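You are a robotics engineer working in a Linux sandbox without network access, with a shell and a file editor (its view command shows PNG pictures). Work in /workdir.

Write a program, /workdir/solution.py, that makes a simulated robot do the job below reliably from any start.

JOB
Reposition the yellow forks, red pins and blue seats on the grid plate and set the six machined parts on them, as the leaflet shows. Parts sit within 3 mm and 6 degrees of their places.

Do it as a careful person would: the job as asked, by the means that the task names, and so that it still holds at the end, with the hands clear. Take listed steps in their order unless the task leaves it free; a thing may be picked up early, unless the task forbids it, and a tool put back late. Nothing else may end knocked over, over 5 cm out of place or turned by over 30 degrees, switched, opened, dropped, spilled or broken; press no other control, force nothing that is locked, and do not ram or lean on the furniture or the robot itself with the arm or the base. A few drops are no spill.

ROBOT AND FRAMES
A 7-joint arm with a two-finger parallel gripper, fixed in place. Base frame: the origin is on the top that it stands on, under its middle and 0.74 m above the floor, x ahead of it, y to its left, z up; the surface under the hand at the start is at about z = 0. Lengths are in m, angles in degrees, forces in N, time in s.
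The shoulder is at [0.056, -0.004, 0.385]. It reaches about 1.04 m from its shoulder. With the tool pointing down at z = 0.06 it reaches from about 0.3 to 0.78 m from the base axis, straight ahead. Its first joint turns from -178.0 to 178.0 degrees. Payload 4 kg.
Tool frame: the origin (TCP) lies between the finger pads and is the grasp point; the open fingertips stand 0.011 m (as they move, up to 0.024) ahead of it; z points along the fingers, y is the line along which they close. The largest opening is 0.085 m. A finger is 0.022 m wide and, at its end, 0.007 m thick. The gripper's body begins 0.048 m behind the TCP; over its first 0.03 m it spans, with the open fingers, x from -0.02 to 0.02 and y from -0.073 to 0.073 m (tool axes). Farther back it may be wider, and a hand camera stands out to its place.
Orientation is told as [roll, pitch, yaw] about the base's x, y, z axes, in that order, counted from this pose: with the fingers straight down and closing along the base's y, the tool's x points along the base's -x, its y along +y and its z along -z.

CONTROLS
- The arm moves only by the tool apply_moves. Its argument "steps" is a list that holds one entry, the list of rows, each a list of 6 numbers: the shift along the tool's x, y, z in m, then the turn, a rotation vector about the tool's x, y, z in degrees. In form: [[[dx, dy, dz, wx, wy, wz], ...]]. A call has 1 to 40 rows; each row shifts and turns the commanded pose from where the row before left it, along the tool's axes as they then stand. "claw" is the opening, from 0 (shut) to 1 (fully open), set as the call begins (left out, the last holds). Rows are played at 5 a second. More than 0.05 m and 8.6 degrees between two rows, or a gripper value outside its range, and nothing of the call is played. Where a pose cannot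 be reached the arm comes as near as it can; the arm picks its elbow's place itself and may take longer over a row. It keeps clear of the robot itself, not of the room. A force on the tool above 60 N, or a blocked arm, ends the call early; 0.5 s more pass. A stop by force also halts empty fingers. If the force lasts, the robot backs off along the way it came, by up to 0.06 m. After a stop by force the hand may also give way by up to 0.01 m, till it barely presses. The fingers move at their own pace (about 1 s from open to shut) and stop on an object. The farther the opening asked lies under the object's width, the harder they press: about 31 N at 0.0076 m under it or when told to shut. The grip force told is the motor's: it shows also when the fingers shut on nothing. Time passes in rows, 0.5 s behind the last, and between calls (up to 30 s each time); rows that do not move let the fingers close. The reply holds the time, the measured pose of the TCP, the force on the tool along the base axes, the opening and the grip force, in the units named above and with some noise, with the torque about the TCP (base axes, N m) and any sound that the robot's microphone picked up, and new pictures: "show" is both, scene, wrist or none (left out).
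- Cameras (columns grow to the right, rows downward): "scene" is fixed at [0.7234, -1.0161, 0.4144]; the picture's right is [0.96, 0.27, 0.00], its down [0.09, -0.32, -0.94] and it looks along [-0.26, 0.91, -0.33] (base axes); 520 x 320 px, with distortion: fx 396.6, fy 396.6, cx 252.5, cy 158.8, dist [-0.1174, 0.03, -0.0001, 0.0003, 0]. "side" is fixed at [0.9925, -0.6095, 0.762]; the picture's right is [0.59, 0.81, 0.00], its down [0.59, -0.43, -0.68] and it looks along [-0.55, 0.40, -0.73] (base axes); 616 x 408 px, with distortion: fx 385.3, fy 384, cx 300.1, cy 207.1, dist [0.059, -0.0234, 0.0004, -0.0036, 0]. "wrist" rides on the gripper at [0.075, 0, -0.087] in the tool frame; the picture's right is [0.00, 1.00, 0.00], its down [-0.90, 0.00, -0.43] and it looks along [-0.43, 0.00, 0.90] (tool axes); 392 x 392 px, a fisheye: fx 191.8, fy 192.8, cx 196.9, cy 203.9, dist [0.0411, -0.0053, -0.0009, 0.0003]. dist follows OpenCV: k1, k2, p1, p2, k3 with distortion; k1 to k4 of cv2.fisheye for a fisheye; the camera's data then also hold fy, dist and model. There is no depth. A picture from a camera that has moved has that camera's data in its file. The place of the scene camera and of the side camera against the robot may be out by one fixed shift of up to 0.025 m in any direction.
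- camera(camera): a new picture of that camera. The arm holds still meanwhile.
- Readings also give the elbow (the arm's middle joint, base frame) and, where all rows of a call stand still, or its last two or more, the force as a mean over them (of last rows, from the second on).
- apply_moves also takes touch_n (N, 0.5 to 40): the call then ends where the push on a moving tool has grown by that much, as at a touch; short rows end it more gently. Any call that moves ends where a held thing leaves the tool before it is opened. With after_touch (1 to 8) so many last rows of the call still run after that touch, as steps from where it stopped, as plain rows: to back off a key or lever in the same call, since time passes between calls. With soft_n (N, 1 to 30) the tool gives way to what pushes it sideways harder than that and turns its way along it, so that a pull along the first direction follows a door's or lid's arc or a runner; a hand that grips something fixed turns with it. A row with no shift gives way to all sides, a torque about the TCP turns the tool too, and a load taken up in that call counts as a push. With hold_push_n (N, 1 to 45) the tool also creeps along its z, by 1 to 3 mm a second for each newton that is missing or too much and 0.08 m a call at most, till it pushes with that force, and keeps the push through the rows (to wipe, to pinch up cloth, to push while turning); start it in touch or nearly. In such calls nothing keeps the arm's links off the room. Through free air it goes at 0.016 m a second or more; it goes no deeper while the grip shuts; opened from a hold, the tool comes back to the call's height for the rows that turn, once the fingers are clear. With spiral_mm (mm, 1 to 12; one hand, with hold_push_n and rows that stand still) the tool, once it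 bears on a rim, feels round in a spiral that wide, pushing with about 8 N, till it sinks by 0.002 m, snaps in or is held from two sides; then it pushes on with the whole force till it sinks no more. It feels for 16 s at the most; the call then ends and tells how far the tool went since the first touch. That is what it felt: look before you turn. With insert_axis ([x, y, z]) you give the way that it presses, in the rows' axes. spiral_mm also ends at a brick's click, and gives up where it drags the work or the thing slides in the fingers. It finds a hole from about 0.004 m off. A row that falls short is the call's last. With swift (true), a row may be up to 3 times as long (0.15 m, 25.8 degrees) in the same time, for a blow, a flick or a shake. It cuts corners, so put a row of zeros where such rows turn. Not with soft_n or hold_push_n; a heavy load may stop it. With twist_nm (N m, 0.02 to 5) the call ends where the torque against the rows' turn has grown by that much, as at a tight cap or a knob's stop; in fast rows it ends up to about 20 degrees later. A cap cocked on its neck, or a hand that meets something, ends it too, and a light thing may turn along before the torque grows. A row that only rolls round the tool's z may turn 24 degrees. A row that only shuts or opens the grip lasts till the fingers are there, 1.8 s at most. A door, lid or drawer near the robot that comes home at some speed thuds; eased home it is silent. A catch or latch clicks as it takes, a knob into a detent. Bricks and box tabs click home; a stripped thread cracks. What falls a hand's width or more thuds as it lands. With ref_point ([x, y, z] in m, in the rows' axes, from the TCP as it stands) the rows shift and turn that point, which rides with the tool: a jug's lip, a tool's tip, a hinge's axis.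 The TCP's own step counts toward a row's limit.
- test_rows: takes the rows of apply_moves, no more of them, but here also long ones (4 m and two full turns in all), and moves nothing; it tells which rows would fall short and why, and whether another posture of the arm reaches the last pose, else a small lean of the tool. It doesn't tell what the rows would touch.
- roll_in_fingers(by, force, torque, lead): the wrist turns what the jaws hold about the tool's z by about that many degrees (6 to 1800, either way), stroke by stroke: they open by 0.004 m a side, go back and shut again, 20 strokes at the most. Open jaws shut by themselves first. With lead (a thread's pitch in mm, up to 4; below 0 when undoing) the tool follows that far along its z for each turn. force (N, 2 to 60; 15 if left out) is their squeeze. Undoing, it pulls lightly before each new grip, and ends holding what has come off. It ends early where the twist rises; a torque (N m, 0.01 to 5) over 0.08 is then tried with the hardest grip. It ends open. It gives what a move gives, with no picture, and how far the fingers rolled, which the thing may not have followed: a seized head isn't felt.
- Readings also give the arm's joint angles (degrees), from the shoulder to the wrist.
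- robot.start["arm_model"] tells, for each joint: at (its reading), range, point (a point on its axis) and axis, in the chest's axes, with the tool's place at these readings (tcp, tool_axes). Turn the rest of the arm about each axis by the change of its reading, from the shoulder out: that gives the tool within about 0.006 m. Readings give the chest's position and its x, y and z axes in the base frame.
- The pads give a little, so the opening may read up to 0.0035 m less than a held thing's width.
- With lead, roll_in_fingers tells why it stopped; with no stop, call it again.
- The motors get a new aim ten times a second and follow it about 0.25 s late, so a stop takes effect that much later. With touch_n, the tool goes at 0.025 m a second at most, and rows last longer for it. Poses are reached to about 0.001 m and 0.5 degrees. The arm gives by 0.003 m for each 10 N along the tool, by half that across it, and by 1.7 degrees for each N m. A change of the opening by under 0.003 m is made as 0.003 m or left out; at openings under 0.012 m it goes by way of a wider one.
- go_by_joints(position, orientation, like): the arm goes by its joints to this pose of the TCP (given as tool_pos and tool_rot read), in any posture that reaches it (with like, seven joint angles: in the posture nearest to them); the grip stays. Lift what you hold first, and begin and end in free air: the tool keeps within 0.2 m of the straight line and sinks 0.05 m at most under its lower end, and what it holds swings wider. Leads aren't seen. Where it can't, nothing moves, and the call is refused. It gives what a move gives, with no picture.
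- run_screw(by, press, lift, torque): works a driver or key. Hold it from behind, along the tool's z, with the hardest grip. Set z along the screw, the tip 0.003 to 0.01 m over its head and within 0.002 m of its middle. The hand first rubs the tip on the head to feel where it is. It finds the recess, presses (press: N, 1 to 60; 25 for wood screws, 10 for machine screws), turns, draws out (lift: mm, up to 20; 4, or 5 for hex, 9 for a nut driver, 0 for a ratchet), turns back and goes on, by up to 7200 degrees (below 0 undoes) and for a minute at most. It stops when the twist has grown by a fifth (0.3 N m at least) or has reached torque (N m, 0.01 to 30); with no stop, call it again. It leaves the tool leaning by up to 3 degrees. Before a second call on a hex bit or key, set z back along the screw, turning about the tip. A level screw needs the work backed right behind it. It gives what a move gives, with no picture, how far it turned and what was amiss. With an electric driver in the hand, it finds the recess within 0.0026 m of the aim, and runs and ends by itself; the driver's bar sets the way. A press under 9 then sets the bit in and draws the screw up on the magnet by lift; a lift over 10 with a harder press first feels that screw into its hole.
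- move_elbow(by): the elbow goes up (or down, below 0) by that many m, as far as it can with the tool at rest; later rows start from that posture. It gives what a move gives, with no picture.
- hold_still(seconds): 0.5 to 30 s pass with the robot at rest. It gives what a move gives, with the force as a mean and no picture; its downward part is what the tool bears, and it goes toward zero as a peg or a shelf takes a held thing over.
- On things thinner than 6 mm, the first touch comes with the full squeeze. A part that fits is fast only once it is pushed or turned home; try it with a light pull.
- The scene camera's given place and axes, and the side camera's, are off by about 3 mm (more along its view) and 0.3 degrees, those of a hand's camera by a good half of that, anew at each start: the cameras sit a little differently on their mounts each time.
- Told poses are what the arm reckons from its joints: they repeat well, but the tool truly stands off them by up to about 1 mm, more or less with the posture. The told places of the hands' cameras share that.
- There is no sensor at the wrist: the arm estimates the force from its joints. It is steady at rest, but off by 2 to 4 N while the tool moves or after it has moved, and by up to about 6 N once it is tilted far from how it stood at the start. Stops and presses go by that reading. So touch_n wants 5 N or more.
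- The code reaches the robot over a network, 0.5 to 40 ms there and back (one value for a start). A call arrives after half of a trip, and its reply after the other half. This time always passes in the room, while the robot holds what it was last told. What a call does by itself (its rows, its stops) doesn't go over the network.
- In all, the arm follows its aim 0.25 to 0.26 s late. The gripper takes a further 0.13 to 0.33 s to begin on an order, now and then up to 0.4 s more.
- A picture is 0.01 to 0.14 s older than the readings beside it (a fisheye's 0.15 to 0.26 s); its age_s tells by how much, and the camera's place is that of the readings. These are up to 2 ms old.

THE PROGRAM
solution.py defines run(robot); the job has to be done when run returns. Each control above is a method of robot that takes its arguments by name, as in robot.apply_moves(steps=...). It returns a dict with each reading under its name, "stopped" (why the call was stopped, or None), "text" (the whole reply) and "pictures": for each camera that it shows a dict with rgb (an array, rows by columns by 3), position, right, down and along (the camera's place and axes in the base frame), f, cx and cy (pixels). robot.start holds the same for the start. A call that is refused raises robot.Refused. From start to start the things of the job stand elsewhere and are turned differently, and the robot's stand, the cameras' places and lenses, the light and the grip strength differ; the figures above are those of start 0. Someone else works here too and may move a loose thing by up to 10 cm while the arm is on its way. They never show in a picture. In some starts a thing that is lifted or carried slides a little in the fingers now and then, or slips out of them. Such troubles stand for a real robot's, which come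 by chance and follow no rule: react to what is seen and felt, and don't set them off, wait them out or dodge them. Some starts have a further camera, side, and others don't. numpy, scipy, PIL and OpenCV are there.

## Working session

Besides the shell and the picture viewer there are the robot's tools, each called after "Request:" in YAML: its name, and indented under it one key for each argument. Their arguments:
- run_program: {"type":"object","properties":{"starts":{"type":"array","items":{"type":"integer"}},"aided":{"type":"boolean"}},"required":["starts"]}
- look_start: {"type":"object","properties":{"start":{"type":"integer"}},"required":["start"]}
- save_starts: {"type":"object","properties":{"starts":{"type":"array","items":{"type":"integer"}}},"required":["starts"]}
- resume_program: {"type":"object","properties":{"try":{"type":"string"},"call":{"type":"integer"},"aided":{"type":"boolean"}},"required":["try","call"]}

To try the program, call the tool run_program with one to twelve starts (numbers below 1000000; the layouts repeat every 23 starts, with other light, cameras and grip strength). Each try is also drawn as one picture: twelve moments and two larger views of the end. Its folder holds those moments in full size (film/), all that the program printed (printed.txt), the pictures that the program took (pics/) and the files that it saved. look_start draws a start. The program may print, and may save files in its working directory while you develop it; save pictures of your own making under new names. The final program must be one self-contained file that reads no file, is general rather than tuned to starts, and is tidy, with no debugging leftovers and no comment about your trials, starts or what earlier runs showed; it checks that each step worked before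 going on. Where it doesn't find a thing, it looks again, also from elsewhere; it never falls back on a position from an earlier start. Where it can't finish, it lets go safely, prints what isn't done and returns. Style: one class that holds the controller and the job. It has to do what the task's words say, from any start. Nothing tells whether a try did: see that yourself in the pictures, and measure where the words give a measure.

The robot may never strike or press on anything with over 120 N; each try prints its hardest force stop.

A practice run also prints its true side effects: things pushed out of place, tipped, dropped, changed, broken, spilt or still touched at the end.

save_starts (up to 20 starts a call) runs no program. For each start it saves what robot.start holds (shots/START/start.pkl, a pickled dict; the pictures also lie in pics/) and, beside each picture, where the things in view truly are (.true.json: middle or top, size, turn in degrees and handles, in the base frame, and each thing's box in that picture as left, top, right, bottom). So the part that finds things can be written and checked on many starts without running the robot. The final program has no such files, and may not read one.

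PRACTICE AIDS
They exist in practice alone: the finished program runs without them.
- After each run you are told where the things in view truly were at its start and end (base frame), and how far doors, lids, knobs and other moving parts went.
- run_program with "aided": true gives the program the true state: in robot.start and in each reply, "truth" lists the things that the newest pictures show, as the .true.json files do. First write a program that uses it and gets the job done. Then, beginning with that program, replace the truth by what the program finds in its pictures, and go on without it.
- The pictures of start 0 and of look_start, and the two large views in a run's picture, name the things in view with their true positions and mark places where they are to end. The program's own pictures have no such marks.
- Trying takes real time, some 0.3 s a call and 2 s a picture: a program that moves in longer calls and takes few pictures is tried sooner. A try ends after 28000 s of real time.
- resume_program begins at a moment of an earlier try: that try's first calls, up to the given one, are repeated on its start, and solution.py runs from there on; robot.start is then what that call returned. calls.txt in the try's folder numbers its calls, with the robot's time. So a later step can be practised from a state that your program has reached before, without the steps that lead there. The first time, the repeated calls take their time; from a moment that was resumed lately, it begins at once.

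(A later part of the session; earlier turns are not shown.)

```bash
cd /workdir && cat src/d_plate.py src/e_fit.py
```

```text
# ---------------------------------------------------------------- the plate

PITCH, PLATE_TOP = 60 * MM, 20 * MM
PLATE_HALF = np.array([220, 125]) * MM
PLATE_BOX = np.r_[-PLATE_HALF, -PLATE_TOP], np.r_[PLATE_HALF, -1.5 * MM]
HOLE_NAMES = [column + row for column in "ABCDEFG" for row in "1234"]
HOLES = np.array([[(i - 3) * PITCH, (j - 1.5) * PITCH, 0] for i in range(7) for j in range(4)])
RED_CORNER = np.array([-213, -118, 0]) * MM


def dark_spots(view):
    """Places at the plate's height that look like its holes."""
    step = 2 * MM
    eye = view.T[:3, 3]
    grid = level_grid(np.arange(0.05, 1.1, step), np.arange(-0.85, 0.85, step), PLATE_TOP)
    flat = sample(view.rgb.astype(np.float32), project(view, grid))
    grey = np.log(flat.mean(2) + 8)
    ring = cv2.getStructuringElement(cv2.MORPH_ELLIPSE, (15, 15))
    depth = cv2.GaussianBlur(cv2.morphologyEx(grey, cv2.MORPH_BLACKHAT, ring), (0, 0), 2.5)
    peak = (depth == cv2.dilate(depth, ring)) & (depth > 0.2)
    peak &= unit(eye - grid)[..., 2] > 0.25
    order = np.argsort(-depth[peak])[:200]
    return grid[peak][order, :2]


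def find_plate(view):
    """The plate's pose (x from column A to G, y from row 1 to 4), or None."""
    spots = dark_spots(view) @ [1, 1j]
    apart = spots[None] - spots[:, None]
    best, cells = 0, None
    for i, j in zip(*np.nonzero(np.triu(abs(abs(apart) - PITCH) < 5 * MM))):
        origin, step = spots[i], apart[i, j]
        for reach in (1.5, 3.5, 6.5):
            at = (spots - origin) / step
            near = (abs(at - np.round(at)) < 0.1) & (abs(at) < reach)
            if near.sum() < 4:
                break
            design = np.stack([np.ones(near.sum()), np.round(at[near])], 1)
            origin, step = np.linalg.lstsq(design, spots[near], rcond=None)[0]
        if near.sum() > best and abs(abs(step) - PITCH) < 5 * MM:
            best, cells, lattice = near.sum(), np.round(at[near]), (origin, step)
    if best < 14:
        return None
    windows = []
    for way in (1, 1j):
        c = cells / way
        for a, b in itertools.product(range(-6, 1), range(-3, 1)):
            inside = (c.real > a - 0.5) & (c.real < a + 6.5) & (c.imag > b - 0.5) & (c.imag < b + 3.5)
            windows.append((inside.sum(), lattice[0] + lattice[1] * way * complex(a + 3, b + 1.5), lattice[1] * way))
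    windows.sort(key=lambda w: -w[0])
    if windows[0][0] < max(14, windows[1][0] + 2):
        return None
    _, middle, along = windows[0]
    plates = [pose(turn(Z, np.angle(along, deg=True) + flip), [middle.real, middle.imag, PLATE_TOP])
              for flip in (0, 180)]
    patch = RED_CORNER + level_grid(*[np.linspace(-4 * MM, 4 * MM, 5)] * 2, 0).reshape(-1, 3)
    colours = [sample(view.rgb.astype(np.float32), project(view, carry(T, patch))) for T in plates]
    red = [np.mean(c[:, 0] > 1.35 * np.maximum(c[:, 1], c[:, 2]) + 5) for c in colours]
    if abs(red[0] - red[1]) < 0.25:
        return None
    return plates[int(np.argmax(red))]


def measure_holes(view, plate, reach=6 * MM):
    """Numbers and pixels of the empty holes that the view shows clearly."""
    step, half = 0.5 * MM, 23
    slack = round(reach / step)
    radius = np.hypot(*np.mgrid[-half:half + 1, -half:half + 1]) * step
    template = (soft(radius, 5.7 * MM, MM) + soft(radius, 9 * MM, MM)).astype(np.float32)
    side = np.arange(-half - slack, half + slack + 1) * step
    patch = level_grid(side, side, 0) @ plate[:3, :3].T
    grey = view.rgb.mean(2, dtype=np.float32)
    holes = carry(plate, HOLES)
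    steep = unit(view.T[:3, 3] - holes)[:, 2] > 0.3
    numbers, pixels = [], []
    for k in np.nonzero(steep & in_sight(view, holes))[0]:
        fit = cv2.matchTemplate(sample(grey, project(view, holes[k] + patch)), template, cv2.TM_CCOEFF_NORMED)
        _, top, _, (x, y) = cv2.minMaxLoc(fit)
        if top > 0.85 and 0 < min(x, y) and max(x, y) < 2 * slack:
            lines = (fit[y, x - 1:x + 2], fit[y - 1:y + 2, x])
            fine = [0.5 * (a - c) / min(a + c - 2 * b, -1e-9) for a, b, c in lines]
            numbers.append(k)
            pixels.append(project(view, carry(plate, HOLES[k] + np.r_[np.add([x, y], fine) - slack, 0] * step)))
    return np.array(numbers, int), np.reshape(pixels, (-1, 2))


def calibrate(views, plate):
    """The plate's pose and the hand camera's true mount, from the holes in several views."""
    seen = [(view, *measure_holes(view, plate, 10 * MM)) for view in views]
    seen = [s for s in seen if len(s[1]) >= 6]
    doubt = np.r_[[20, 20, 0.3, 20], [1.5] * 3, [3] * 3, np.tile([0.5] * 3 + [0.7] * 3, len(seen))] * MM

    def place(x):
        return plate @ small_pose(np.r_[x[:3], 0, 0, x[3]])

    def misfit(x):
        errors = [x / doubt * 0.15]
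        for k, (view, numbers, pixels) in enumerate(seen):
            moved = Record(**{**vars(view), "T": view.told @ small_pose(x[4:10]) @ small_pose(x[10 + 6 * k:])})
            errors.append((project(moved, carry(place(x), HOLES[numbers])) - pixels).ravel())
        return np.concatenate(errors)

    x = least_squares(misfit, np.zeros(len(doubt)), x_scale=doubt, loss="soft_l1", f_scale=0.4).x
    return place(x), small_pose(x[4:10])


def plate_as_seen(view, plate):
    """The plate's pose according to this view, which shares the arm's small errors."""
    numbers, pixels = measure_holes(view, plate, 4 * MM)
    if len(numbers) < 3:
        return plate
    pivot = pose(p=HOLES[numbers].mean(0))
    doubt = np.array([1.5, 1.5, 1.2, 1.5, 1.5, 2]) * MM

    def place(x):
        return plate @ pivot @ small_pose(x) @ inverse(pivot)

    def misfit(x):
        return np.r_[x / doubt * 0.2, (project(view, carry(place(x), HOLES[numbers])) - pixels).ravel()]

    return place(least_squares(misfit, np.zeros(6), x_scale=doubt, loss="soft_l1", f_scale=0.3).x)


# ---------------------------------------------------------------- seeing things

HORIZON = -0.3


def soft(value, edge, width):
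    """0 well below the edge, 1 well above it."""
    return np.clip((value - edge) / width + 0.5, 0, 1)


def local_mean(values, weights, sigma):
    """At each pixel, the weighted mean of the values round it."""
    small = cv2.resize(np.dstack([values * weights, weights]).astype(np.float32), None, fx=0.25, fy=0.25,
                       interpolation=cv2.INTER_AREA)
    both = cv2.resize(cv2.GaussianBlur(small, (0, 0), sigma / 4) + 1e-3 * cv2.GaussianBlur(small, (0, 0), sigma),
                      values.shape[::-1])
    return both[..., 0] / (both[..., 1] + 1e-9)


def classify(view, white):
    """Adds to the view, for each colour, how much each pixel has of it."""
    view.image = view.rgb.astype(np.float32) / white.astype(np.float32)
    r, g, b = np.log(cv2.GaussianBlur(view.image, (0, 0), 0.6) + 4).transpose(2, 0, 1)
    red = soft(r - g, 0.45, 0.3) * soft(b - g, -0.35, 0.2)
    blue = soft(b - (r + g) / 2, 0.3, 0.25)
    yellow = soft((r + g) / 2 - b, 0.42, 0.25) * soft(r - g, -0.1, 0.1) * soft(g - b, 0.3, 0.2)
    dull = 1 - np.maximum(np.maximum(red, blue), yellow)
    green = g - (r + b) / 2
    bench = soft(green / np.clip(local_mean(green, (green > 0.06) * dull, 12), 0.08, 0.16), 0.55, 0.45) * dull
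    view.maps = {"red": red, "blue": blue, "yellow": yellow, "brass": yellow, "bench": bench,
                 "metal": dull - bench, "black": dull - bench}
    height, width = r.shape
    usable = in_sight(view, on_level(view, np.mgrid[1:width:3, 1:height:3].T, PLATE_TOP))
    view.usable = cv2.resize(cv2.erode(usable.astype(np.float32), np.ones((3, 3), np.uint8)), (width, height))


def hidden(shape, T, points, eye, beyond=False):
    """Whether the thing itself lies between the points and the eye (or anywhere on that line)."""
    steps = np.r_[np.arange(1.5, 20, 1.5), np.arange(20, 100, 3)] * MM
    steps = np.r_[steps, 0, -steps] if beyond else steps
    local = carry(inverse(T), points)
    way = unit(carry(inverse(T), eye) - local)
    return depth_in(shape, local[:, None] + way[:, None] * steps[:, None]).max(1) > (0 if beyond else 0.8 * MM)


def visible_edges(shape, T, view, others=()):
    """The edge points that the view should show, which way is out at each, and which of them are outline."""
    eye = view.T[:3, 3]
    points = carry(T, shape.edges[:, 0])
    way = unit(carry(inverse(T), eye) - shape.edges[:, 0])
    front = np.einsum("nkj,nj->nk", shape.edges[:, 2:], way)
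    bore = shape.colours == "bore"
    rim = outline = ((front[:, 0] > 0) != (front[:, 1] > 0)) & ~bore
    outward = np.where(bore[:, None], shape.edges[:, 2], shape.edges[:, 2] + shape.edges[:, 3])
    mirrors = shape.shiny and view.plate is not None and np.any(abs(carry(inverse(view.plate), points.mean(0))[:2]) > PLATE_HALF)
    if mirrors:
        # Over the bench, polished steel stands out only where it mirrors what is above it.
        grey = (front > 0) & (2 * front * (shape.edges[:, 2:] @ T[2, :3]) - (way @ T[2, :3])[:, None] > HORIZON)
        outline = (grey[:, 0] != grey[:, 1]) & ~bore
        across = (shape.edges[:, 3] - shape.edges[:, 2]) * np.where(grey[:, :1], 1, -1)
        outward = np.where((outline & ~rim)[:, None], across, outward)
    keep = np.nonzero(np.where(bore, front[:, 1] > 0.3, rim | outline | (front.min(1) > 0.15) & shape.sharp))[0]
    keep = keep[in_sight(view, points[keep])]
    if view.plate is not None:
        to_plate = inverse(view.plate)
        keep = keep[~behind_box(carry(to_plate, eye), carry(to_plate, points[keep]), *PLATE_BOX)]
    for other, place in [(shape, T), *others]:
        keep = keep[~hidden(other, place, points[keep], eye)]
    points, outline = points[keep], outline[keep]
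    out = unit(np.cross(shape.edges[keep, 1] @ T[:3, :3].T, points - eye))
    out *= np.sign(np.sum(out * (outward[keep] @ T[:3, :3].T), 1))[:, None]
    pixel = np.linalg.norm(points - eye, axis=1, keepdims=True) / view.f[0]
    for other, place in [(shape, T)] * (not mirrors) + list(others):
        if other.colour == shape.colour:
            outline &= ~hidden(other, place, points + out * np.maximum(2 * pixel, 1.5 * MM), eye, beyond=True)
    return keep, out, outline


def match_edges(shape, T, view, reach, others=()):
    """For each visible edge point, how far off (in pixels) the picture has that edge."""
    keep, out, outline = visible_edges(shape, T, view, others)
    points = carry(T, shape.edges[keep, 0])
    pixels = project(view, points)
    along = project(view, points + shape.edges[keep, 1] @ T[:3, :3].T * MM) - pixels
    normals = unit(along[:, ::-1] * [1, -1])
    normals *= np.sign(np.sum(normals * (project(view, points + out * MM) - pixels), 1))[:, None]
    offsets = np.arange(-reach - 2, reach + 2.1, 0.5)
    line = pixels[:, None] + normals[:, None] * offsets[:, None]
    aside = unit(along)[:, None] * 0.7
    profile = (sample(view.image, line + aside) + sample(view.image, line - aside)) / 2
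    change = profile[:, 4:-2] - profile[:, 2:-4]
    brightness = profile.mean(2).mean(1, keepdims=True) + 40
    strength = np.linalg.norm(change, axis=2) / brightness
    blurred = np.minimum(0.7 * np.linalg.norm(profile[:, 6:] - profile[:, :-6], axis=2) / brightness, 2 * strength)
    gate = np.ones_like(strength)
    colours = shape.colours[keep]
    for colour in set(colours):
        rows = colours == colour
        if colour == "bore":
            gate[rows] = soft(-change[rows].sum(2), 0, 10) * 0.75 + 0.25
        else:
            rows &= outline
            has = sample(view.maps[colour], line[rows])
            least = 0.02 if colour in ("red", "blue", "yellow") else 0.4
            gate[rows] = np.maximum(has[:, :-6] - has[:, 6:], least)
    offsets = offsets[3:-3]
    peak = (strength[:, 1:-1] >= strength[:, :-2]) & (strength[:, 1:-1] > strength[:, 2:])
    merit = peak * (np.maximum(strength, blurred).clip(0, 0.5) * gate)[:, 1:-1]
    best = np.argmax(merit * np.exp(-0.5 * (offsets[1:-1] / (0.7 * reach)) ** 2), 1)
    rows = np.arange(len(keep))
    a, b, c = (strength[rows, best + k] for k in range(3))
    off = offsets[best + 1] + 0.25 * (a - c) / np.minimum(a + c - 2 * b, -1e-6)
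    main = outline | (colours == "bore")
    weight = soft(merit[rows, best], 0.07, 0.1) * np.where(main, 1, 0.3)
    return Record(points=points, pixels=pixels, normals=normals, off=np.clip(off, -reach, reach), weight=weight, main=main)


def fit_pose(shape, T, views, loose, axes=np.eye(3), reach=6, around=None, others=()):
    """Moves the thing till its edges lie on the pictures'.

    loose tells how far it may well be from the pose around: three shifts (mm)
    and three turns (degrees) along the given axes.  Gives the pose and the
    share of its outline that was found.
    """
    around = T if around is None else around
    stiff = np.diag(1 / np.r_[np.array(loose[:3]) * MM, np.radians(loose[3:])]) @ np.kron(np.eye(2), axes.T)
    for span in [s for s in (9, 6, 6, 4, 4, 2.5, 2.5) if s <= reach] + [1.5, 1.5]:
        middle = carry(T, shape.middle)
        rows, offs, weights, mains = [], [], [], []
        for view in views:
            m = match_edges(shape, T, view, span, others)
            slope = np.stack([np.sum((project(view, m.points + a * 1e-4) - m.pixels) * m.normals, 1) * 1e4
                              for a in (X, Y, Z)], 1)
            rows.append(np.c_[slope, np.cross(m.points - middle, slope)])
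            offs.append(m.off), weights.append(m.weight), mains.append(m.main)
        A, off, weight, main = (np.concatenate(v) for v in (rows, offs, weights, mains))
        if main.sum() < 8:
            return T, 0.0
        gone = np.r_[middle - carry(around, shape.middle), rotation_vector(T[:3, :3] @ around[:3, :3].T)]
        step = np.zeros(6)
        for scale in (1.0, 0.5, 0.3):
            w = weight / (1 + ((off - A @ step) / (scale * span)) ** 2)
            step = np.linalg.solve(A.T @ (A * w[:, None]) + stiff.T @ stiff, A.T @ (w * off) - stiff.T @ stiff @ gone)
        T = pose(p=middle) @ small_pose(step) @ pose(p=-middle) @ T
    found = weight * np.exp(-0.5 * ((off - A @ step) / 0.6) ** 2)
    return T, float(found[main].mean())


def in_sight(view, points):
    """Whether the points fall within the picture, and neither hand nor stand hides them."""
    pixels = project(view, points)
    height, width = view.rgb.shape[:2]
    inside = np.all((pixels > 4) & (pixels < [width - 5, height - 5]), -1)
    if view.fisheye:
        inside &= np.linalg.norm(pixels - view.c, axis=-1) < 1.04 * view.f[0]
    eye = view.T[:3, 3]
    for low, high in STAND_BOXES:
        inside &= ~behind_box(eye, points, low, high)
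    if view.tool is not None:
        to_tool = inverse(view.tool)
        eye, points = carry(to_tool, eye), carry(to_tool, points)
        for low, high, _ in hand_boxes(view.opening + 2 * MM)[:9]:
            inside &= ~behind_box(eye, points, low - [MM, 0, 0], high + [MM, 0, MM])
    return inside
```

```bash
cd /workdir && cat src/f_find.py
```

```text
# ---------------------------------------------------------------- finding things

COUNTS = {"fork": 2, "shaft": 1, "seat": 3, "pin": 4, "brass bush": 1, "tie bar": 1, "nylon bush": 1,
          "pillow block": 1, "steel bush": 1}
ROUND = ("pin", "seat", "brass bush", "steel bush", "nylon bush")
LYING = {"fork": [(0, 0), (8, 0), (-8, 0), (-56, 0), (-66, 0), (-90, 0), (56, 0), (66, 0), (113, 0), (0, 90), (0, -90)],
         "pin": [(0, 0), (90, 0)], "seat": [(0, 0), (43, 0), (90, 0), (180, 0)], "shaft": [(0, 0)],
         "pillow block": [(0, 0), (90, 0), (180, 0), (0, 125)], "tie bar": [(0, 0), (90, 0), (0, 90)],
         **{bush: [(0, 0), (84, 0), (180, 0)] for bush in ROUND[2:]}}
STABLE = {"fork": [(-90, 0), (113, 0)], "pin": [(90, 0)], "seat": [(90, 0)], "shaft": [(0, 0)],
          "tie bar": [(0, 0), (0, 90)], "pillow block": [(0, 0), (90, 0)], **dict.fromkeys(ROUND[2:], [(0, 0), (84, 0)])}
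PEGGED, SHANK = ("fork", "pin", "seat"), 13 * MM
LEAFLET_WIDTH, LEAFLET_HEIGHT, LEAFLET_SLOPE = 0.42, 0.27, 2.0
BENCH = np.array([[-0.68, -0.41], [0.68, 0.40]])


def make_thing(kind, shape, T, quality=0.0, merit=0.0):
    """A thing at a pose.  lead tells how sure it is which of its ends is which."""
    return Record(kind=kind, shape=shape, T=T, quality=quality, merit=merit, lead=1.0)


def white_balance(views, plate):
    """The colour cast of the camera, from the grey plate."""
    points = carry(plate, HOLES[:23] + [PITCH / 2, 0, 0])
    colours = np.concatenate([sample(v.rgb.astype(np.float32), project(v, points))[in_sight(v, points)] for v in views])
    return np.exp(np.median(np.log(colours + 4) - np.log(colours + 4).mean(1, keepdims=True), 0))


def find_leaflet(views, plate):
    """The pose of the middle of the leaflet's foot: the line where the bench stops showing."""
    along = np.arange(-0.4, 0.4, 4 * MM)
    behind = np.arange(0.135, 0.32, MM)
    best, foot = -1, None
    for angle in np.arange(-9, 9.1, 0.75):
        frame = plate @ pose(turn(Z, angle), -PLATE_TOP * Z)
        grid = carry(frame, level_grid(along, behind, 0))
        bench = np.max([sample(v.maps["bench"] * v.usable, project(v, grid)) for v in views], 0)
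        step = (bench[:-8] + bench[2:-6] - bench[6:-2] - bench[8:]) / 2
        fit = cv2.blur(step, (round(LEAFLET_WIDTH / (4 * MM)), 1), borderType=cv2.BORDER_CONSTANT)
        _, top, _, (i, j) = cv2.minMaxLoc(fit)
        if top > best:
            best, foot = top, frame @ pose(p=[along[i], behind[j + 4], 0])
    return foot if best > 0.3 else None


def wall_heights(points, plate, leaflet):
    """How high the leaflet and the bench's back stand over the points."""
    local = carry(inverse(leaflet), points)
    lean = np.minimum(local[..., 1] * LEAFLET_SLOPE + 6 * MM, LEAFLET_HEIGHT)
    under = (abs(local[..., 0]) < LEAFLET_WIDTH / 2 + 8 * MM) & (local[..., 1] > -MM)
    return np.where(carry(inverse(plate), points)[..., 1] > BENCH[1, 1], 1.0, lean * under).astype(np.float32)


def weigh(view, plate, leaflet):
    """Adds to the view, for each colour, what each pixel says for a thing being there and how much it counts."""
    view.plate, pixels = plate, np.mgrid[:view.rgb.shape[1], :view.rgb.shape[0]].T
    ground = on_level(view, pixels, 0)
    low, top = (carry(inverse(plate), p)[..., :2] for p in (ground, on_level(view, pixels, PLATE_TOP)))
    over = [np.all(abs(p) < PLATE_HALF + 4 * MM, -1) for p in (low, top)]
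    face = np.all(abs(top) < PLATE_HALF - 24 * MM, -1)
    hole = np.linalg.norm((top + HOLES[0, :2] + PITCH / 2) % PITCH - PITCH / 2, axis=-1) < 11 * MM
    bench = np.all((low > BENCH[0]) & (low < BENCH[1]), -1) & (wall_heights(ground, plate, leaflet) == 0)
    bench &= ~over[0] & ~over[1] & (stand_distance(ground) > 0.01)
    grey = view.image.mean(2)
    bare = face & ~hole & (view.usable * view.maps["metal"] > 0.5)
    filled = np.clip(np.where(bare, grey, local_mean(grey, bare, 10)), 0, 255).astype(np.uint8)
    usual = np.where(face, cv2.medianBlur(filled, 51), local_mean(grey, view.maps["bench"], 25))
    level = view.level = np.log((grey + 6) / (usual + 6))
    odd = np.where(face, soft(abs(level), 0.15, 0.15), 1) * view.maps["metal"]
    # Steel may be as grey as the plate, but it is never as even.
    slope = np.hypot(*np.gradient(cv2.GaussianBlur(np.log(grey + 12), (0, 0), 0.7)))
    plain = cv2.erode((view.maps["metal"] > 0.5).astype(np.uint8) & ~hole & face, np.ones((5, 5), np.uint8))
    rough = soft(cv2.GaussianBlur(np.minimum(slope, 0.15) * plain, (0, 0), 1.8), 0.04, 0.03) * view.maps["metal"]
    counts = view.usable * (bench + 0.6 * (face & ~hole))
    corner = np.linalg.norm(top - RED_CORNER[:2], axis=-1) < 22 * MM
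    says = {"red": (view.maps["red"], view.usable * ~corner), "blue": (view.maps["blue"], view.usable),
            "yellow": (view.maps["yellow"], view.usable), "brass": (view.maps["brass"], view.usable),
            "black": (odd * (1 - soft(level, -0.35, 0.3)), counts),
            "metal": (np.maximum(odd * soft(level, -0.6, 0.3), rough), counts)}
    view.evidence = {colour: np.dstack([share * weight, weight]).astype(np.float32) for colour, (share, weight) in says.items()}


def colour_share(views, colour, points):
    """How much the views agree that the points have the colour."""
    total = np.zeros(points.shape[:-1] + (2,), np.float32) + [0.04, 0.2]
    for view in views:
        near = 0.1 / np.sum((points - view.T[:3, 3]) ** 2, -1, keepdims=True)
        total += sample(view.evidence[colour], project(view, points)) * np.minimum(near, 3)
    return total[..., 0] / total[..., 1]


def colour_spots(views, colour, middle, reach):
    """Places within reach of a point where something of the colour seems to be."""
    xs, ys = (np.arange(m - reach, m + reach, 5 * MM) for m in middle[:2])
    share = np.max([colour_share(views, colour, level_grid(xs, ys, z)) for z in (0.012, 0.025, 0.038, 0.055)], 0)
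    share = cv2.GaussianBlur(share, (0, 0), 1.2)
    peak = (share == cv2.dilate(share, np.ones((9, 9), np.uint8))) & (share > 0.3)
    return level_grid(xs, ys, 0)[peak][np.argsort(-share[peak])[:14]]


def up_in(kind, roll, pitch):
    """Which way is up in the frame of a thing that lies so, with all the ways that come to the same."""
    return symmetries(kind, 1)[:, :3, :3] @ (turn(Y, pitch) @ turn(X, roll))[2]


def leanings(kind):
    """Rolls and pitches, evenly spread, that come near to every way in which the thing could be propped up."""
    lies = list(LYING[kind])
    ups = np.concatenate([up_in(kind, *lie) for lie in lies])
    for pitch, roll in itertools.product(sorted(range(-90, 91, 6), key=abs), range(0, 360, 6)):
        up = (turn(Y, pitch) @ turn(X, roll))[2]
        if angle_between(ups, up).min() > 19:
            lies.append((roll, pitch))
            ups = np.r_[ups, up_in(kind, roll, pitch)]
    return lies


def resting(kind, shape, lies):
    """The thing at the origin in each of these ways and at every heading, with points in it and round it."""
    ways = []
    for roll, pitch in lies:
        R = turn(Y, pitch) @ turn(X, roll)
        at = shape.skin @ R.T
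        T = pose(R, -np.r_[(R @ shape.middle)[:2], at[:, 2].min()])
        at, inner = carry(T, shape.skin), carry(T, shape.inner)
        if shape.colour == "metal":
            inner = np.array([[*p[:2], at[np.hypot(*(at - p)[:, :2].T) < 6 * MM, 2].max() - MM] for p in inner])
        ring = np.c_[arc(0, 0, 1, 0, 360, 25)[:-1], np.zeros(24)]
        outer = at[np.argmax(at @ ring.T, 0)] + ring * 6 * MM
        level = roll % 180 == pitch == 0
        spins = pose(turn(Z, np.arange(0, 360 if kind == "fork" or not level else 1 if kind in ROUND else 180, 15)))
        usual = roll == pitch == 0 or kind == "fork" and pitch == 0 or kind in ("pin", "seat") and roll == 90
        ways.append(Record(T=spins @ T, inner=carry(spins, inner), outer=carry(spins, outer),
                           upright=roll == pitch == 0, odd=0 if usual else 0.12))
    return ways


def guesses(kind, shape, views, spot, plate, propped):
    """The likeliest poses of the thing near a spot, going by colour alone."""
    cell, size = 3 * MM, 2 * np.linalg.norm(shape.skin - shape.middle, axis=1).max()
    slack = int(max(np.ptp(shape.skin, axis=0).max() * 0.3, 12 * MM) / cell)
    half = slack + int((size / 2 + 12 * MM) / cell)
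    side = np.arange(-half, half + 1) * cell
    volume = np.stack([colour_share(views, shape.colour, level_grid(side, side, z * cell) + spot)
                       for z in range(int((size + PLATE_TOP) / cell) + 3)])
    strides = np.array([1, len(side), len(side) ** 2])
    shifts = level_grid(*[np.arange(-slack, slack + 1)] * 2, 0).reshape(-1, 3)
    local = abs(carry(inverse(plate), spot + shifts * cell)[:, :2]) - PLATE_HALF
    on_plate = local.max(1) < 0
    found = []
    for way in shape.leanings if propped else shape.ways:
        for level in (0, PLATE_TOP, PLATE_TOP - SHANK)[:2 + (way.upright and kind in PEGGED)]:
            places = shifts[on_plate if level else local.max(1) > -0.02 * (propped or kind == "fork")]
            if len(places):
                starts = (places + [half, half, 0]).astype(int) @ strides
                inner, outer = (volume.ravel()[starts[:, None, None] + np.round((p + level * Z) / cell).astype(int) @ strides]
                                .mean(2) for p in (way.inner, way.outer))
                score = inner - 0.6 * outer - way.odd
                i, j = np.unravel_index(np.argmax(score), score.shape)
                found.append((score[i, j], shifted(way.T[j], spot + places[i] * cell + level * Z)))
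    return sorted(found, key=lambda f: -f[0])


def best_views(views, point, count=3):
    """The views that show a point best."""
    seeing = [v for v in views if sample(v.usable, project(v, point[None]))[0] > 0.5]
    return sorted(seeing, key=lambda v: np.linalg.norm(v.T[:3, 3] - point) ** 2 / (v.T[2, 3] - point[2]))[:count]


def overlap(shape, T, other):
    """Whether a thing at the pose T would be inside another."""
    return depth_in(other.shape, carry(inverse(other.T) @ T, shape.skin)).max() > 3 * MM or \
        np.linalg.norm(carry(T, shape.middle) - carry(other.T, other.shape.middle)) < 15 * MM


def mean_shift(shape, A, B):
    """How far, on the whole, a thing moves from one pose to another."""
    return np.linalg.norm(carry(A, shape.skin) - carry(B, shape.skin), axis=1).mean()


def turned_round(shape, T):
    """The pose of a round thing that lies or leans with its ends the other way round."""
    middle = pose(p=carry(T, shape.inner.mean(0) * Z))
    return middle @ pose(turn(Z if abs(T[2, 2]) < 0.2 else np.cross(T[:3, 2], Z), 180)) @ inverse(middle) @ T


def seen_on(shape, T, points, views, value):
    """The mean, over the views, of value(view) at those of the thing's points that show."""
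    points = carry(T, points)
    values = np.concatenate([sample(value(v).astype(np.float32), project(v, points))
                             [in_sight(v, points) & ~hidden(shape, T, points, v.T[:3, 3])] for v in views])
    return values.sum() / (len(values) + 5)


def right_stuff(thing, views):
    """What speaks for a bush being of its kind: nylon is white, steel mirrors the bench."""
    if thing.kind not in ("nylon bush", "steel bush"):
        return 0.0
    wall, ends = (np.concatenate([np.c_[disc(r), np.full(36, z)] for z in heights]) * MM
                  for r, heights in ((14, (10, 18)), (11, (0, 38.6))))
    white = (seen_on(thing.shape, thing.T, wall, views, lambda v: soft(v.maps["metal"] + v.level, 0.2, 0.8) - 0.5)
             + seen_on(thing.shape, thing.T, ends, views, lambda v: soft(v.level, 0.35, 0.3) - 0.5))
    return white * (0.4 if thing.kind == "nylon bush" else -0.4)


def settled(kind, shape, T):
    """The pose near T in which the thing rests squarely on the bench, on the plate or in a hole, or None."""
    ups = np.concatenate([up_in(kind, *lie) for lie in (STABLE[kind] + [(0, 0)] if kind == "fork" else LYING[kind])])
    up = T[:3, :3] @ ups[np.argmax(ups @ T[2, :3])]
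    middle = pose(p=carry(T, shape.middle))
    T = middle @ pose(turn(np.cross(up, Z), angle_between(up, Z))) @ inverse(middle) @ T
    levels = [0, PLATE_TOP]
    if kind in PEGGED and T[2, 2] > 0.9:
        levels = [PLATE_TOP - SHANK] + levels * (kind != "fork")
    gaps = np.array(levels) - carry(T, shape.edges[:, 0])[:, 2].min()
    gap = gaps[np.argmin(abs(gaps))]
    return shifted(T, gap * Z) if angle_between(up, Z) < (5 if kind == "fork" else 12) and abs(gap) < 3.5 * MM else None


def ends_agree(shape, T, views):
    """From -1 to 1: how far the views show steel where the thing's bare ends should be."""
    return seen_on(shape, T, shape.bare[::8], views, lambda v: v.maps["metal"] - v.maps[shape.colour])


def fitted(kind, shape, T, views, reach=4, others=()):
    """The thing as it lies near the pose T, with the merit of its edges and details."""
    tilt = 8 if kind == "fork" else 2
    T, quality = fit_pose(shape, T, views, (5, 5, 1, tilt, tilt, 10), reach=reach, others=others)
    square = settled(kind, shape, T)
    if square is not None:
        square, fit = fit_pose(shape, square, views, (3, 3, 0.02, 0.02, 0.02, 3), reach=2, others=others)
        if fit > quality - (0.15 if kind == "fork" else 0.3):
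            T, quality = square, max(fit, quality)
    return make_thing(kind, shape, T, quality, quality + ends_agree(shape, T, views) / 4)


def steel_seen(thing, view):
    """By how much (cm2) the steel outweighs the rest where the view should show the thing's bare ends."""
    points, eye = carry(thing.T, thing.shape.bare), view.T[:3, 3]
    points = points[in_sight(view, points) & ~hidden(thing.shape, thing.T, points, eye)]
    size = 1.2 * MM * view.f[0] / np.linalg.norm(eye - thing.T[:3, 3])
    pixels = np.unique(np.round(project(view, points) / size), axis=0) * size
    return (2 * sample(view.maps["metal"], pixels) - 1).sum() * 0.12 ** 2


def fitted_either_way(kind, shape, T, views, reach, others, lead=0.0):
    """As fitted, but a round thing that lies or leans is also tried with its ends the other way round.

    lead is how far earlier views favoured the present way.
    """
    fit = fitted(kind, shape, T, views, reach, others)
    if kind in ROUND and abs(fit.T[2, 2]) < 0.96:
        rival = fitted(kind, shape, turned_round(shape, fit.T), views, reach, others)
        gain = fit.merit - rival.merit + 0.7 * np.mean([steel_seen(fit, v) - steel_seen(rival, v) for v in views])
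        lead += gain * min(0.17 / np.linalg.norm((views[0].T - fit.T)[:3, 3]), 1)
        fit = fit if lead >= 0 else rival
        fit.lead = min(abs(lead), 1)
    return fit


def candidates(kind, shape, views, spot, plate, others, propped=False):
    """What the thing's pose may be near a spot, if it lies in a usual way or if it is propped up anyhow."""
    views = best_views(views, spot + 0.025 * Z, 4)
    options = guesses(kind, shape, views, spot, plate, propped) if views else []
    found = []
    for score, T in options[:8 if propped or kind == "fork" else 3]:
        if score > max(0.25, options[0][0] - 0.22):
            if propped:
                T = fit_pose(shape, T, views[:3], (5, 5, 3, 10, 10, 10), others=others)[0]
            fit = fitted_either_way(kind, shape, T, views[:3], 4 if len(views) > 1 else 6, others)
            fit.colour = score + right_stuff(fit, views[:3]) - 0.08 * propped
            found += [fit] * (fit.quality > (0.42 if propped else 0.3))
    return found


def recognise(shapes, wanted, known, views, plate, leaflet, middle, reach):
    """Finds the wanted things (a list of kinds) within reach of a point, apart from the known ones."""
    found = []
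    for kinds in (("pin", "seat", "fork"), ("shaft",), ("brass bush",), ("tie bar", "pillow block"), ROUND[3:]):
        options = []
        for kind in sorted(set(kinds) & set(wanted)):
            for spot in colour_spots(views, shapes[kind].colour, middle, reach):
                taken = any(np.hypot(*(carry(t.T, t.shape.inner) - spot)[:, :2].T).min() < 12 * MM for t in known + found)
                if not taken and wall_heights(spot, plate, leaflet) < 0.02:
                    others = [(t.shape, t.T) for t in known if np.linalg.norm(t.T[:3, 3] - spot) < 0.1]
                    for propped in (False, True)[:1 + (len(wanted) < 5)]:
                        options += candidates(kind, shapes[kind], views, spot, plate, others, propped)
        for option in sorted(options, key=lambda o: -o.merit - o.colour):
            needed = sum(t.kind == option.kind for t in found) < wanted.count(option.kind)
            if needed and option.merit + option.colour > 0.8 \
                    and not any(overlap(option.shape, option.T, t) for t in known + found):
                found.append(option)
    return found
```

```bash
cd /workdir && cat src/k_ctl.py
```

```text
# ---------------------------------------------------------------- the robot

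class Trouble(Exception):
    """A step that did not come off."""


class FixtureSetter:
    """The controller and the job."""

    def __init__(self, robot):
        self.robot = robot
        self.reading = robot.start
        self.shapes = make_shapes()
        self.mount = np.eye(4)
        self.white = np.ones(3)
        self.plate = None
        self.floor = np.zeros(MAP_SIZE, np.float32)
        self.walls = np.zeros(MAP_SIZE, np.float32)
        self.leaflet = None
        self.things = []
        self.lost = []
        self.held = None
        self.grasp = None
        self.gripped = None
        self.picked = None
        self.camera = carry(inverse(self.tool), robot.start["pictures"]["wrist"]["position"])
        self.bans = []
        self.last = None
        self.studied = np.zeros(3)
        self.steps = [[make_place(*row) for row in step] for step in STEPS]
        self.places = sum(self.steps, [])

    # -- moving

    @property
    def tool(self):
        R = Rotation.from_euler("xyz", self.reading["tool_rot"], degrees=True).as_matrix() @ DOWN
        return pose(R, self.reading["tool_pos"])

    @property
    def opening(self):
        return self.reading["gripper_width"]

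    @property
    def joints(self):
        return np.array(self.reading["joint angles"], float)

    def note(self, reading):
        """Keeps a reading, and notices when the held thing slips."""
        before, self.reading = self.opening, reading
        if self.held is not None and (before - self.opening > 4 * MM or "left the tool" in str(reading["stopped"])):
            raise Trouble(f"the {self.held.kind} slipped")

    def glide(self, goals, step=0.04, rest=0, **options):
        """Moves straight through the poses.  Tells whether it got to the end unstopped."""
        rows, T = [], self.tool
        for goal in goals:
            shift, spin = goal[:3, 3] - T[:3, 3], rotation_vector(T[:3, :3].T @ goal[:3, :3])
            count = int(max(np.linalg.norm(shift) / step, np.degrees(np.linalg.norm(spin)) / 8)) + 1
            for k in range(count):
                R = T[:3, :3] @ Rotation.from_rotvec(spin * k / count).as_matrix()
                rows.append(np.r_[R.T @ shift / count, np.degrees(spin) / count].tolist())
            T = goal
        rows += [[0.0] * 6] * rest
        for k in range(0, len(rows), 40):
            self.note(self.robot.apply_moves(steps=[rows[k:k + 40]], **options))
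            if self.reading["stopped"]:
                return False
        return True

    def open_to(self, width):
        self.glide([], rest=1, claw=float(np.clip(width / MAX_OPENING, 0, 1)))

    def room(self, without=(), extra=()):
        solids = [carry(t.T, t.shape.solid) for t in self.things if t is not self.held
                  and not any(t is other for other in without)]
        return make_room(self.floor, self.walls, solids + list(extra))

    def load_points(self):
        """Points on the hand and on what it holds, in the tool frame."""
        points = hand_points(self.opening)[::2]
        return points if self.held is None else np.r_[points, carry(self.grasp, self.held.shape.skin)]

    def posture(self):
        """The present posture, as it would be with the elbow straight up."""
        both = postures(self.tool)[0][0]
        return both[np.argmin(abs(both - self.joints).sum(1))]

    def go_by_joints(self, q):
        T = forward(q)[0]
        angles = Rotation.from_matrix(T[:3, :3] @ DOWN).as_euler("xyz", degrees=True)
        self.note(self.robot.go_by_joints(position=T[:3, 3].tolist(), orientation=angles.tolist(), like=q.tolist()))
        if self.reading["stopped"]:
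            self.glide([shifted(self.tool, 0.05 * Z)], step=0.02)
            raise Trouble("the arm was stopped on its way")

    def swing(self, qa, qb, splits=3):
        """Goes by the joints from one posture to another, in parts that keep near a straight line."""
        path = forward(np.linspace(qa, qb, 21))[0][:, :3, 3]
        direct = np.linalg.norm(path - np.linspace(path[0], path[-1], 21), axis=1).max() < 0.15
        if not splits or direct and path[:, 2].min() > min(path[0, 2], path[-1, 2]) - 0.035:
            try:
                return self.go_by_joints(qb)
            except self.robot.Refused:
                if not splits:
                    raise Trouble("the arm refused a move") from None
        self.swing(qa, (qa + qb) / 2, splits - 1)
        self.swing((qa + qb) / 2, qb, splits - 1)

    def retreat(self):
        """Gets the arm out of a tight spot: up, and round toward the plate."""
        here, room, points = self.tool, self.room(), self.load_points()
        swing = np.clip(wrap(heading(self.plate[:3, 3]) - heading(here[:3, 3])), -20, 20)
        out = unit(here[:3, 3] * [1, 1, 0]) * np.clip(0.55 - np.hypot(*here[:2, 3]), -0.08, 0.08)
        share = np.linspace(0, 1, 9)
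        for rise in (0.02, 0.06, 0.12, 0.2, 0.3):
            path = pose(turn(Z, swing * share)) @ shifted(here, rise * Z + share[:, None] * out)
            if crowding(room, carry(path, points)).max() < 2:
                self.glide(path[::4], step=0.02)
                return

    def route_from_above(self, top, ends, **options):
        """Rises to a pose, or farther, till there is a way by the joints from wherever the arm has put its elbow."""
        room, points = self.room(), self.load_points()
        for rise in (0.004, 0.04, 0.09, None, None):
            if rise is None:
                self.retreat()
            else:
                self.glide([shifted(top, rise * Z)], **options)
            if stops := find_route(room, points, [(0, self.joints)], ends):
                return stops
        raise Trouble("no clear way for the arm")

    def travel(self, goal, **options):
        """Rises, goes over to above the goal and comes down to it."""
        room, points, now = self.room(), self.load_points(), self.posture()
        starts = [(cost, q) for cost, q, _ in ways_off(self.tool, room, points) if abs(q - now).max() < 100]
        ends = [(cost, q) for cost, q, sure in ways_off(goal, room, points) if sure]
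        if not ends:
            raise Trouble("no clear way for the arm")
        stops = np.array(find_route(room, points, starts, ends) or [self.joints])
        # In rows the arm swings its elbow out as it likes, so only short and simple ways are gone in rows.
        rolled = abs(np.diff([self.joints, *stops], axis=0))[:, ::2].sum(0).max()
        if len(stops) == 2 and rolled < 28 and abs(stops[:, 5]).min() > 14:
            between = np.linspace(*stops, 2 + int(abs(stops[1] - stops[0]).max() / 12))
            self.glide([*forward(between)[0], goal], rest=1, **options)
        else:
            stops = self.route_from_above(forward(stops[0])[0] if len(stops) > 1 else self.tool, ends, **options)
            for a, b in zip(stops, stops[1:]):
                self.swing(a, b)
            self.glide([goal], rest=1)
        if not self.is_at(goal, 8 * MM, 3):
            raise Trouble("the arm did not get where it should")

    def is_at(self, goal, distance, degrees):
        return np.linalg.norm((goal - self.tool)[:3, 3]) < distance and twist(goal, self.tool) < degrees

    # -- looking

    def picture(self):
        shot = self.robot.camera(camera="wrist")["pictures"]["wrist"]
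        view = make_view(shot, self.mount, self.tool, self.opening)
        classify(view, self.white)
        if self.leaflet is not None:
            weigh(view, self.plate, self.leaflet)
        return view

    def squared(self, view):
        """The view, moved so that the plate's holes in it lie where they belong."""
        view.T = self.plate @ inverse(plate_as_seen(view, self.plate)) @ view.T
        return view

    def look_at(self, target, distance, side=None, unlike=()):
        """Takes a picture of a point, from as straight above as is handy.

        side is the heading that the camera should have; unlike are views that
        this one should differ from.
        """
        eyes = target - SLANTS[:, :, 2] * distance
        R = SLANTS @ turn(Y, 8)
        goals = pose(R, eyes - R @ self.camera)
        q, strain = postures(goals)
        room = self.room()
        cost = strain + abs(q - self.posture()).max(2) / 90 + arm_crowding(room, q) / 2
        cost = cost.min(1) + (angle_between(SLANTS[:, :, 2], -Z) / 25) ** 2
        if side is not None:
            cost += (wrap(heading(R[:, :, 0]) - side) / 50) ** 2
        for view in unlike:
            cost += 6 * np.clip(1 - angle_between(view.T[:3, 3] - target, eyes - target) / 30, 0, 1)
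        sight = np.linspace(eyes, target + 0.05 * Z, 30, axis=1)
        cost += 5 * ((room.tops[map_cells(sight)] > sight[..., 2]) | (stand_distance(sight) <= 0)).any(1)
        points = self.load_points()
        usable = [k for k in np.argsort(cost)[:150] if np.isfinite(cost[k])]
        at = carry(goals[usable], points)
        clear = (room.transit[map_cells(at)] < at[..., 2]).all(1) & (stand_distance(at).min(1, initial=1) > 0.02)
        for k in np.array(usable, int)[clear][:3]:
            try:
                self.travel(goals[k])
                return self.picture()
            except Trouble:
                continue
        return None

    def find_the_plate(self):
        """Finds the plate and, from it, where the bench ends."""
        pictures = self.robot.start["pictures"]
        plates = (find_plate(make_view(pictures[name])) for name in ("wrist", "side", "scene") if name in pictures)
        self.plate = next((T for T in plates if T is not None), None)
        self.walls[:] = 0.23
        for way, side in itertools.product((0, 25, -25), (90, 0)):
            if self.plate is None:
                view = self.look_at(turn(Z, way) @ [0.5, 0, 0], 0.48, side)
                self.plate = view and find_plate(view)
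        if self.plate is None:
            raise Trouble("the plate was not found")
        self.set_plate(self.plate)
        local = carry(inverse(self.plate), map_grid().reshape(-1, 3)).reshape(*MAP_SIZE, 3)
        behind = local[..., 1] - PLATE_HALF[1]
        self.walls = np.select([behind > 0.27, behind > 0.05], [1.0, np.minimum(0.09 + 2 * (behind - 0.05), 0.28)],
                               0.09).astype(np.float32)

    def set_plate(self, plate):
        self.plate = plate
        local = (map_grid() - plate[:3, 3]) @ plate[:3, :3]
        self.floor = (np.all(abs(local[..., :2]) < PLATE_HALF, -1) * PLATE_TOP).astype(np.float32)

    def survey(self):
        """Pictures the whole bench from above."""
        spots = [(0, 0.03, 0), (0.33, 0.08, -90), (0.33, -0.2, -90), (0, -0.22, -90), (-0.33, -0.2, 90),
                 (-0.33, 0.08, 90), (0, 0.05, 180)]
        views = []
        for x, y, side in spots:
            target = carry(self.plate, [x, y, -PLATE_TOP])
            while stand_distance(target + 0.08 * Z) < 0.06:
                target[:2] += unit(target[:2] - PLATFORM.mean(0)[:2]) * 0.01
            views.append(self.look_at(target, 0.33, heading(self.plate[:3, 0]) + side))
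        return [view for view in views if view is not None]

    def take_stock(self):
        """Measures the plate, the camera, the leaflet and every thing on the bench."""
        self.find_the_plate()
        views = self.survey()
        plate = next((T for T in map(find_plate, views) if T is not None), self.plate)
        plate, self.mount = calibrate(views, plate)
        self.set_plate(plate)
        self.white = white_balance(views, plate)
        for view in views:
            view.T = view.told @ self.mount
            classify(view, self.white)
        self.leaflet = find_leaflet(views, plate)
        if self.leaflet is None:
            raise Trouble("the leaflet was not found")
        self.walls = wall_heights(map_grid(), plate, self.leaflet)
        for view in views:
            weigh(view, plate, self.leaflet)
        self.discover(views, plate[:3, 3], 0.62)

    def missing(self):
        return [kind for kind, count in COUNTS.items() for _ in range(count - sum(t.kind == kind for t in self.things))]

    def recall(self, hopes, views, least):
        """Adds to the known things those missing ones that the views show where they are hoped to be."""
        for thing in hopes:
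            near = self.clear_views(thing, views) if thing.kind in self.missing() else []
            if len(near) > 1:
                fit, second = sorted((self.refit(thing, [view]) for view in near), key=lambda fit: -fit.quality)[:2]
                agreed = second.quality > 0.8 * least and mean_shift(fit.shape, fit.T, second.T) < 4 * MM
                if agreed and fit.quality > least + 0.2 * (not self.is_placed(fit)) and self.has_room(fit):
                    self.things.append(fit)

    def discover(self, views, middle, reach):
        """Adds to the known things those missing ones that the views show near a point."""
        self.recall(self.lost[::-1], views, 0.42)
        borne = [hole for p in self.places if p.kind not in PEGGED and self.filled(p) for hole in p.holes]
        for place in self.places:
            if place.kind in self.missing() and set(place.holes) & set(borne) and not self.filled(place):
                self.things.append(self.as_placed(place))
        self.things += recognise(self.shapes, self.missing(), self.things, views, self.plate, self.leaflet, middle, reach)

    def has_room(self, fit, instead=None):
        """Whether a thing can be where a fit puts it, for all the other things."""
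        return not any(overlap(fit.shape, fit.T, t) for t in self.things
                       if t is not instead and (t.kind == fit.kind or not self.is_placed(t)))

    def clear_views(self, thing, views):
        """Those of the views that show the thing from near by, with little in front of it."""
        points, others, clear = carry(thing.T, thing.shape.inner), self.neighbours(thing), []
        points = points[points[:, 2] >= np.percentile(points[:, 2], 35)]
        for view in best_views(views, points.mean(0)):
            eye = view.T[:3, 3]
            covered = np.any([~in_sight(view, points)] + [hidden(*other, points, eye) for other in others], 0)
            if np.linalg.norm(eye - points.mean(0)) < 0.36 and covered.mean() < 0.25 \
                    and visible_edges(thing.shape, thing.T, view, others)[2].sum() > 20:
                clear.append(view)
        return clear

    def review(self, views):
        """Forgets the things that the views show to be gone from where they were, and lists them."""
        seen = [(thing, self.clear_views(thing, views)) for thing in self.things if thing is not self.held]
        gone = [thing for thing, near in seen if near and self.refit(thing, near, 4).quality < 0.2]
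        for thing in gone:
            self.forget(thing)
        return gone

    def forget(self, thing):
        self.things = [t for t in self.things if t is not thing]
        self.lost.append(thing)

    def search(self, spot, views=()):
        """Looks for missing things round a spot from several sides, then over the whole bench."""
        views = list(views)
        self.walls, walls = np.maximum(self.walls, 0.08), self.walls
        try:
            for distance in (0.24, 0.24, 0.32, 0.32):
                view = self.look_at(spot * [1, 1, 0] + PLATE_TOP * Z, distance, unlike=views)
                views += [] if view is None else [self.squared(view)]
                if len(views) > 1:
                    self.review(views)
                    self.discover(views, spot, distance * 0.8)
                if not self.missing():
                    return
            overview = self.survey()
            self.review(overview)
            self.discover(overview, self.plate[:3, 3], 0.62)
            self.recall([self.as_placed(place) for place in self.places], views + overview, 0.3)
        finally:
            self.walls = walls

    def find_anew(self, thing, views=()):
        self.forget(thing)
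        self.search(carry(thing.T, thing.shape.middle), views)

    def as_placed(self, place):
        return make_thing(place.kind, self.shapes[place.kind], self.plate @ place.on_plate)

    def neighbours(self, thing):
        return [(t.shape, t.T) for t in self.things if t is not thing and t is not self.held
                and np.linalg.norm((t.T - thing.T)[:3, 3]) < 0.12]

    def refit(self, thing, views, reach=6, anew=False):
        """The thing as the views show it near where it was, or right on its place if that suits them as well.

        With anew, all the other ways in which it could lie there are tried too.
        """
        kind, shape, others = thing.kind, thing.shape, self.neighbours(thing)
        best = fitted_either_way(kind, shape, thing.T, views, reach, others, thing.lead)
        if anew:
            rivals = candidates(kind, shape, views, carry(thing.T, shape.middle) * [1, 1, 0], self.plate, others)
            best = max([best] + [fit for fit in rivals if fit.merit > best.merit + 0.08 and self.has_room(fit, thing)],
                       key=lambda fit: fit.merit)
        for place in self.places:
            if self.sits(thing, place, 3) or self.sits(best, place, 3):
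                goals = self.plate @ place.on_plate @ symmetries(kind)
                goal = goals[np.argmin(twist(goals, thing.T))]
                loose = (1, 1, 0.02, 15 if kind == "shaft" else 0.02, 0.02, 1)
                T, quality = fit_pose(shape, goal, views, loose, self.plate[:3, :3], 4, others=others)
                seated = make_thing(kind, shape, T, quality)
                if quality > best.quality - 0.15 and self.sits(seated, place, 1.5):
                    seated.T = T if kind == "shaft" else goal
                    return seated
        return best

    def confirm(self, thing, view):
        """Measures the thing anew in a close view.  If it isn't there, it is searched for."""
        fit = self.refit(thing, [view], anew=not self.is_placed(thing))
        if fit.quality > (0.33 if mean_shift(thing.shape, thing.T, fit.T) < 3.5 * MM or self.is_placed(fit) else 0.48):
            thing.T, thing.lead = fit.T, fit.lead
            return True
        self.find_anew(thing, [view])
        return False
```

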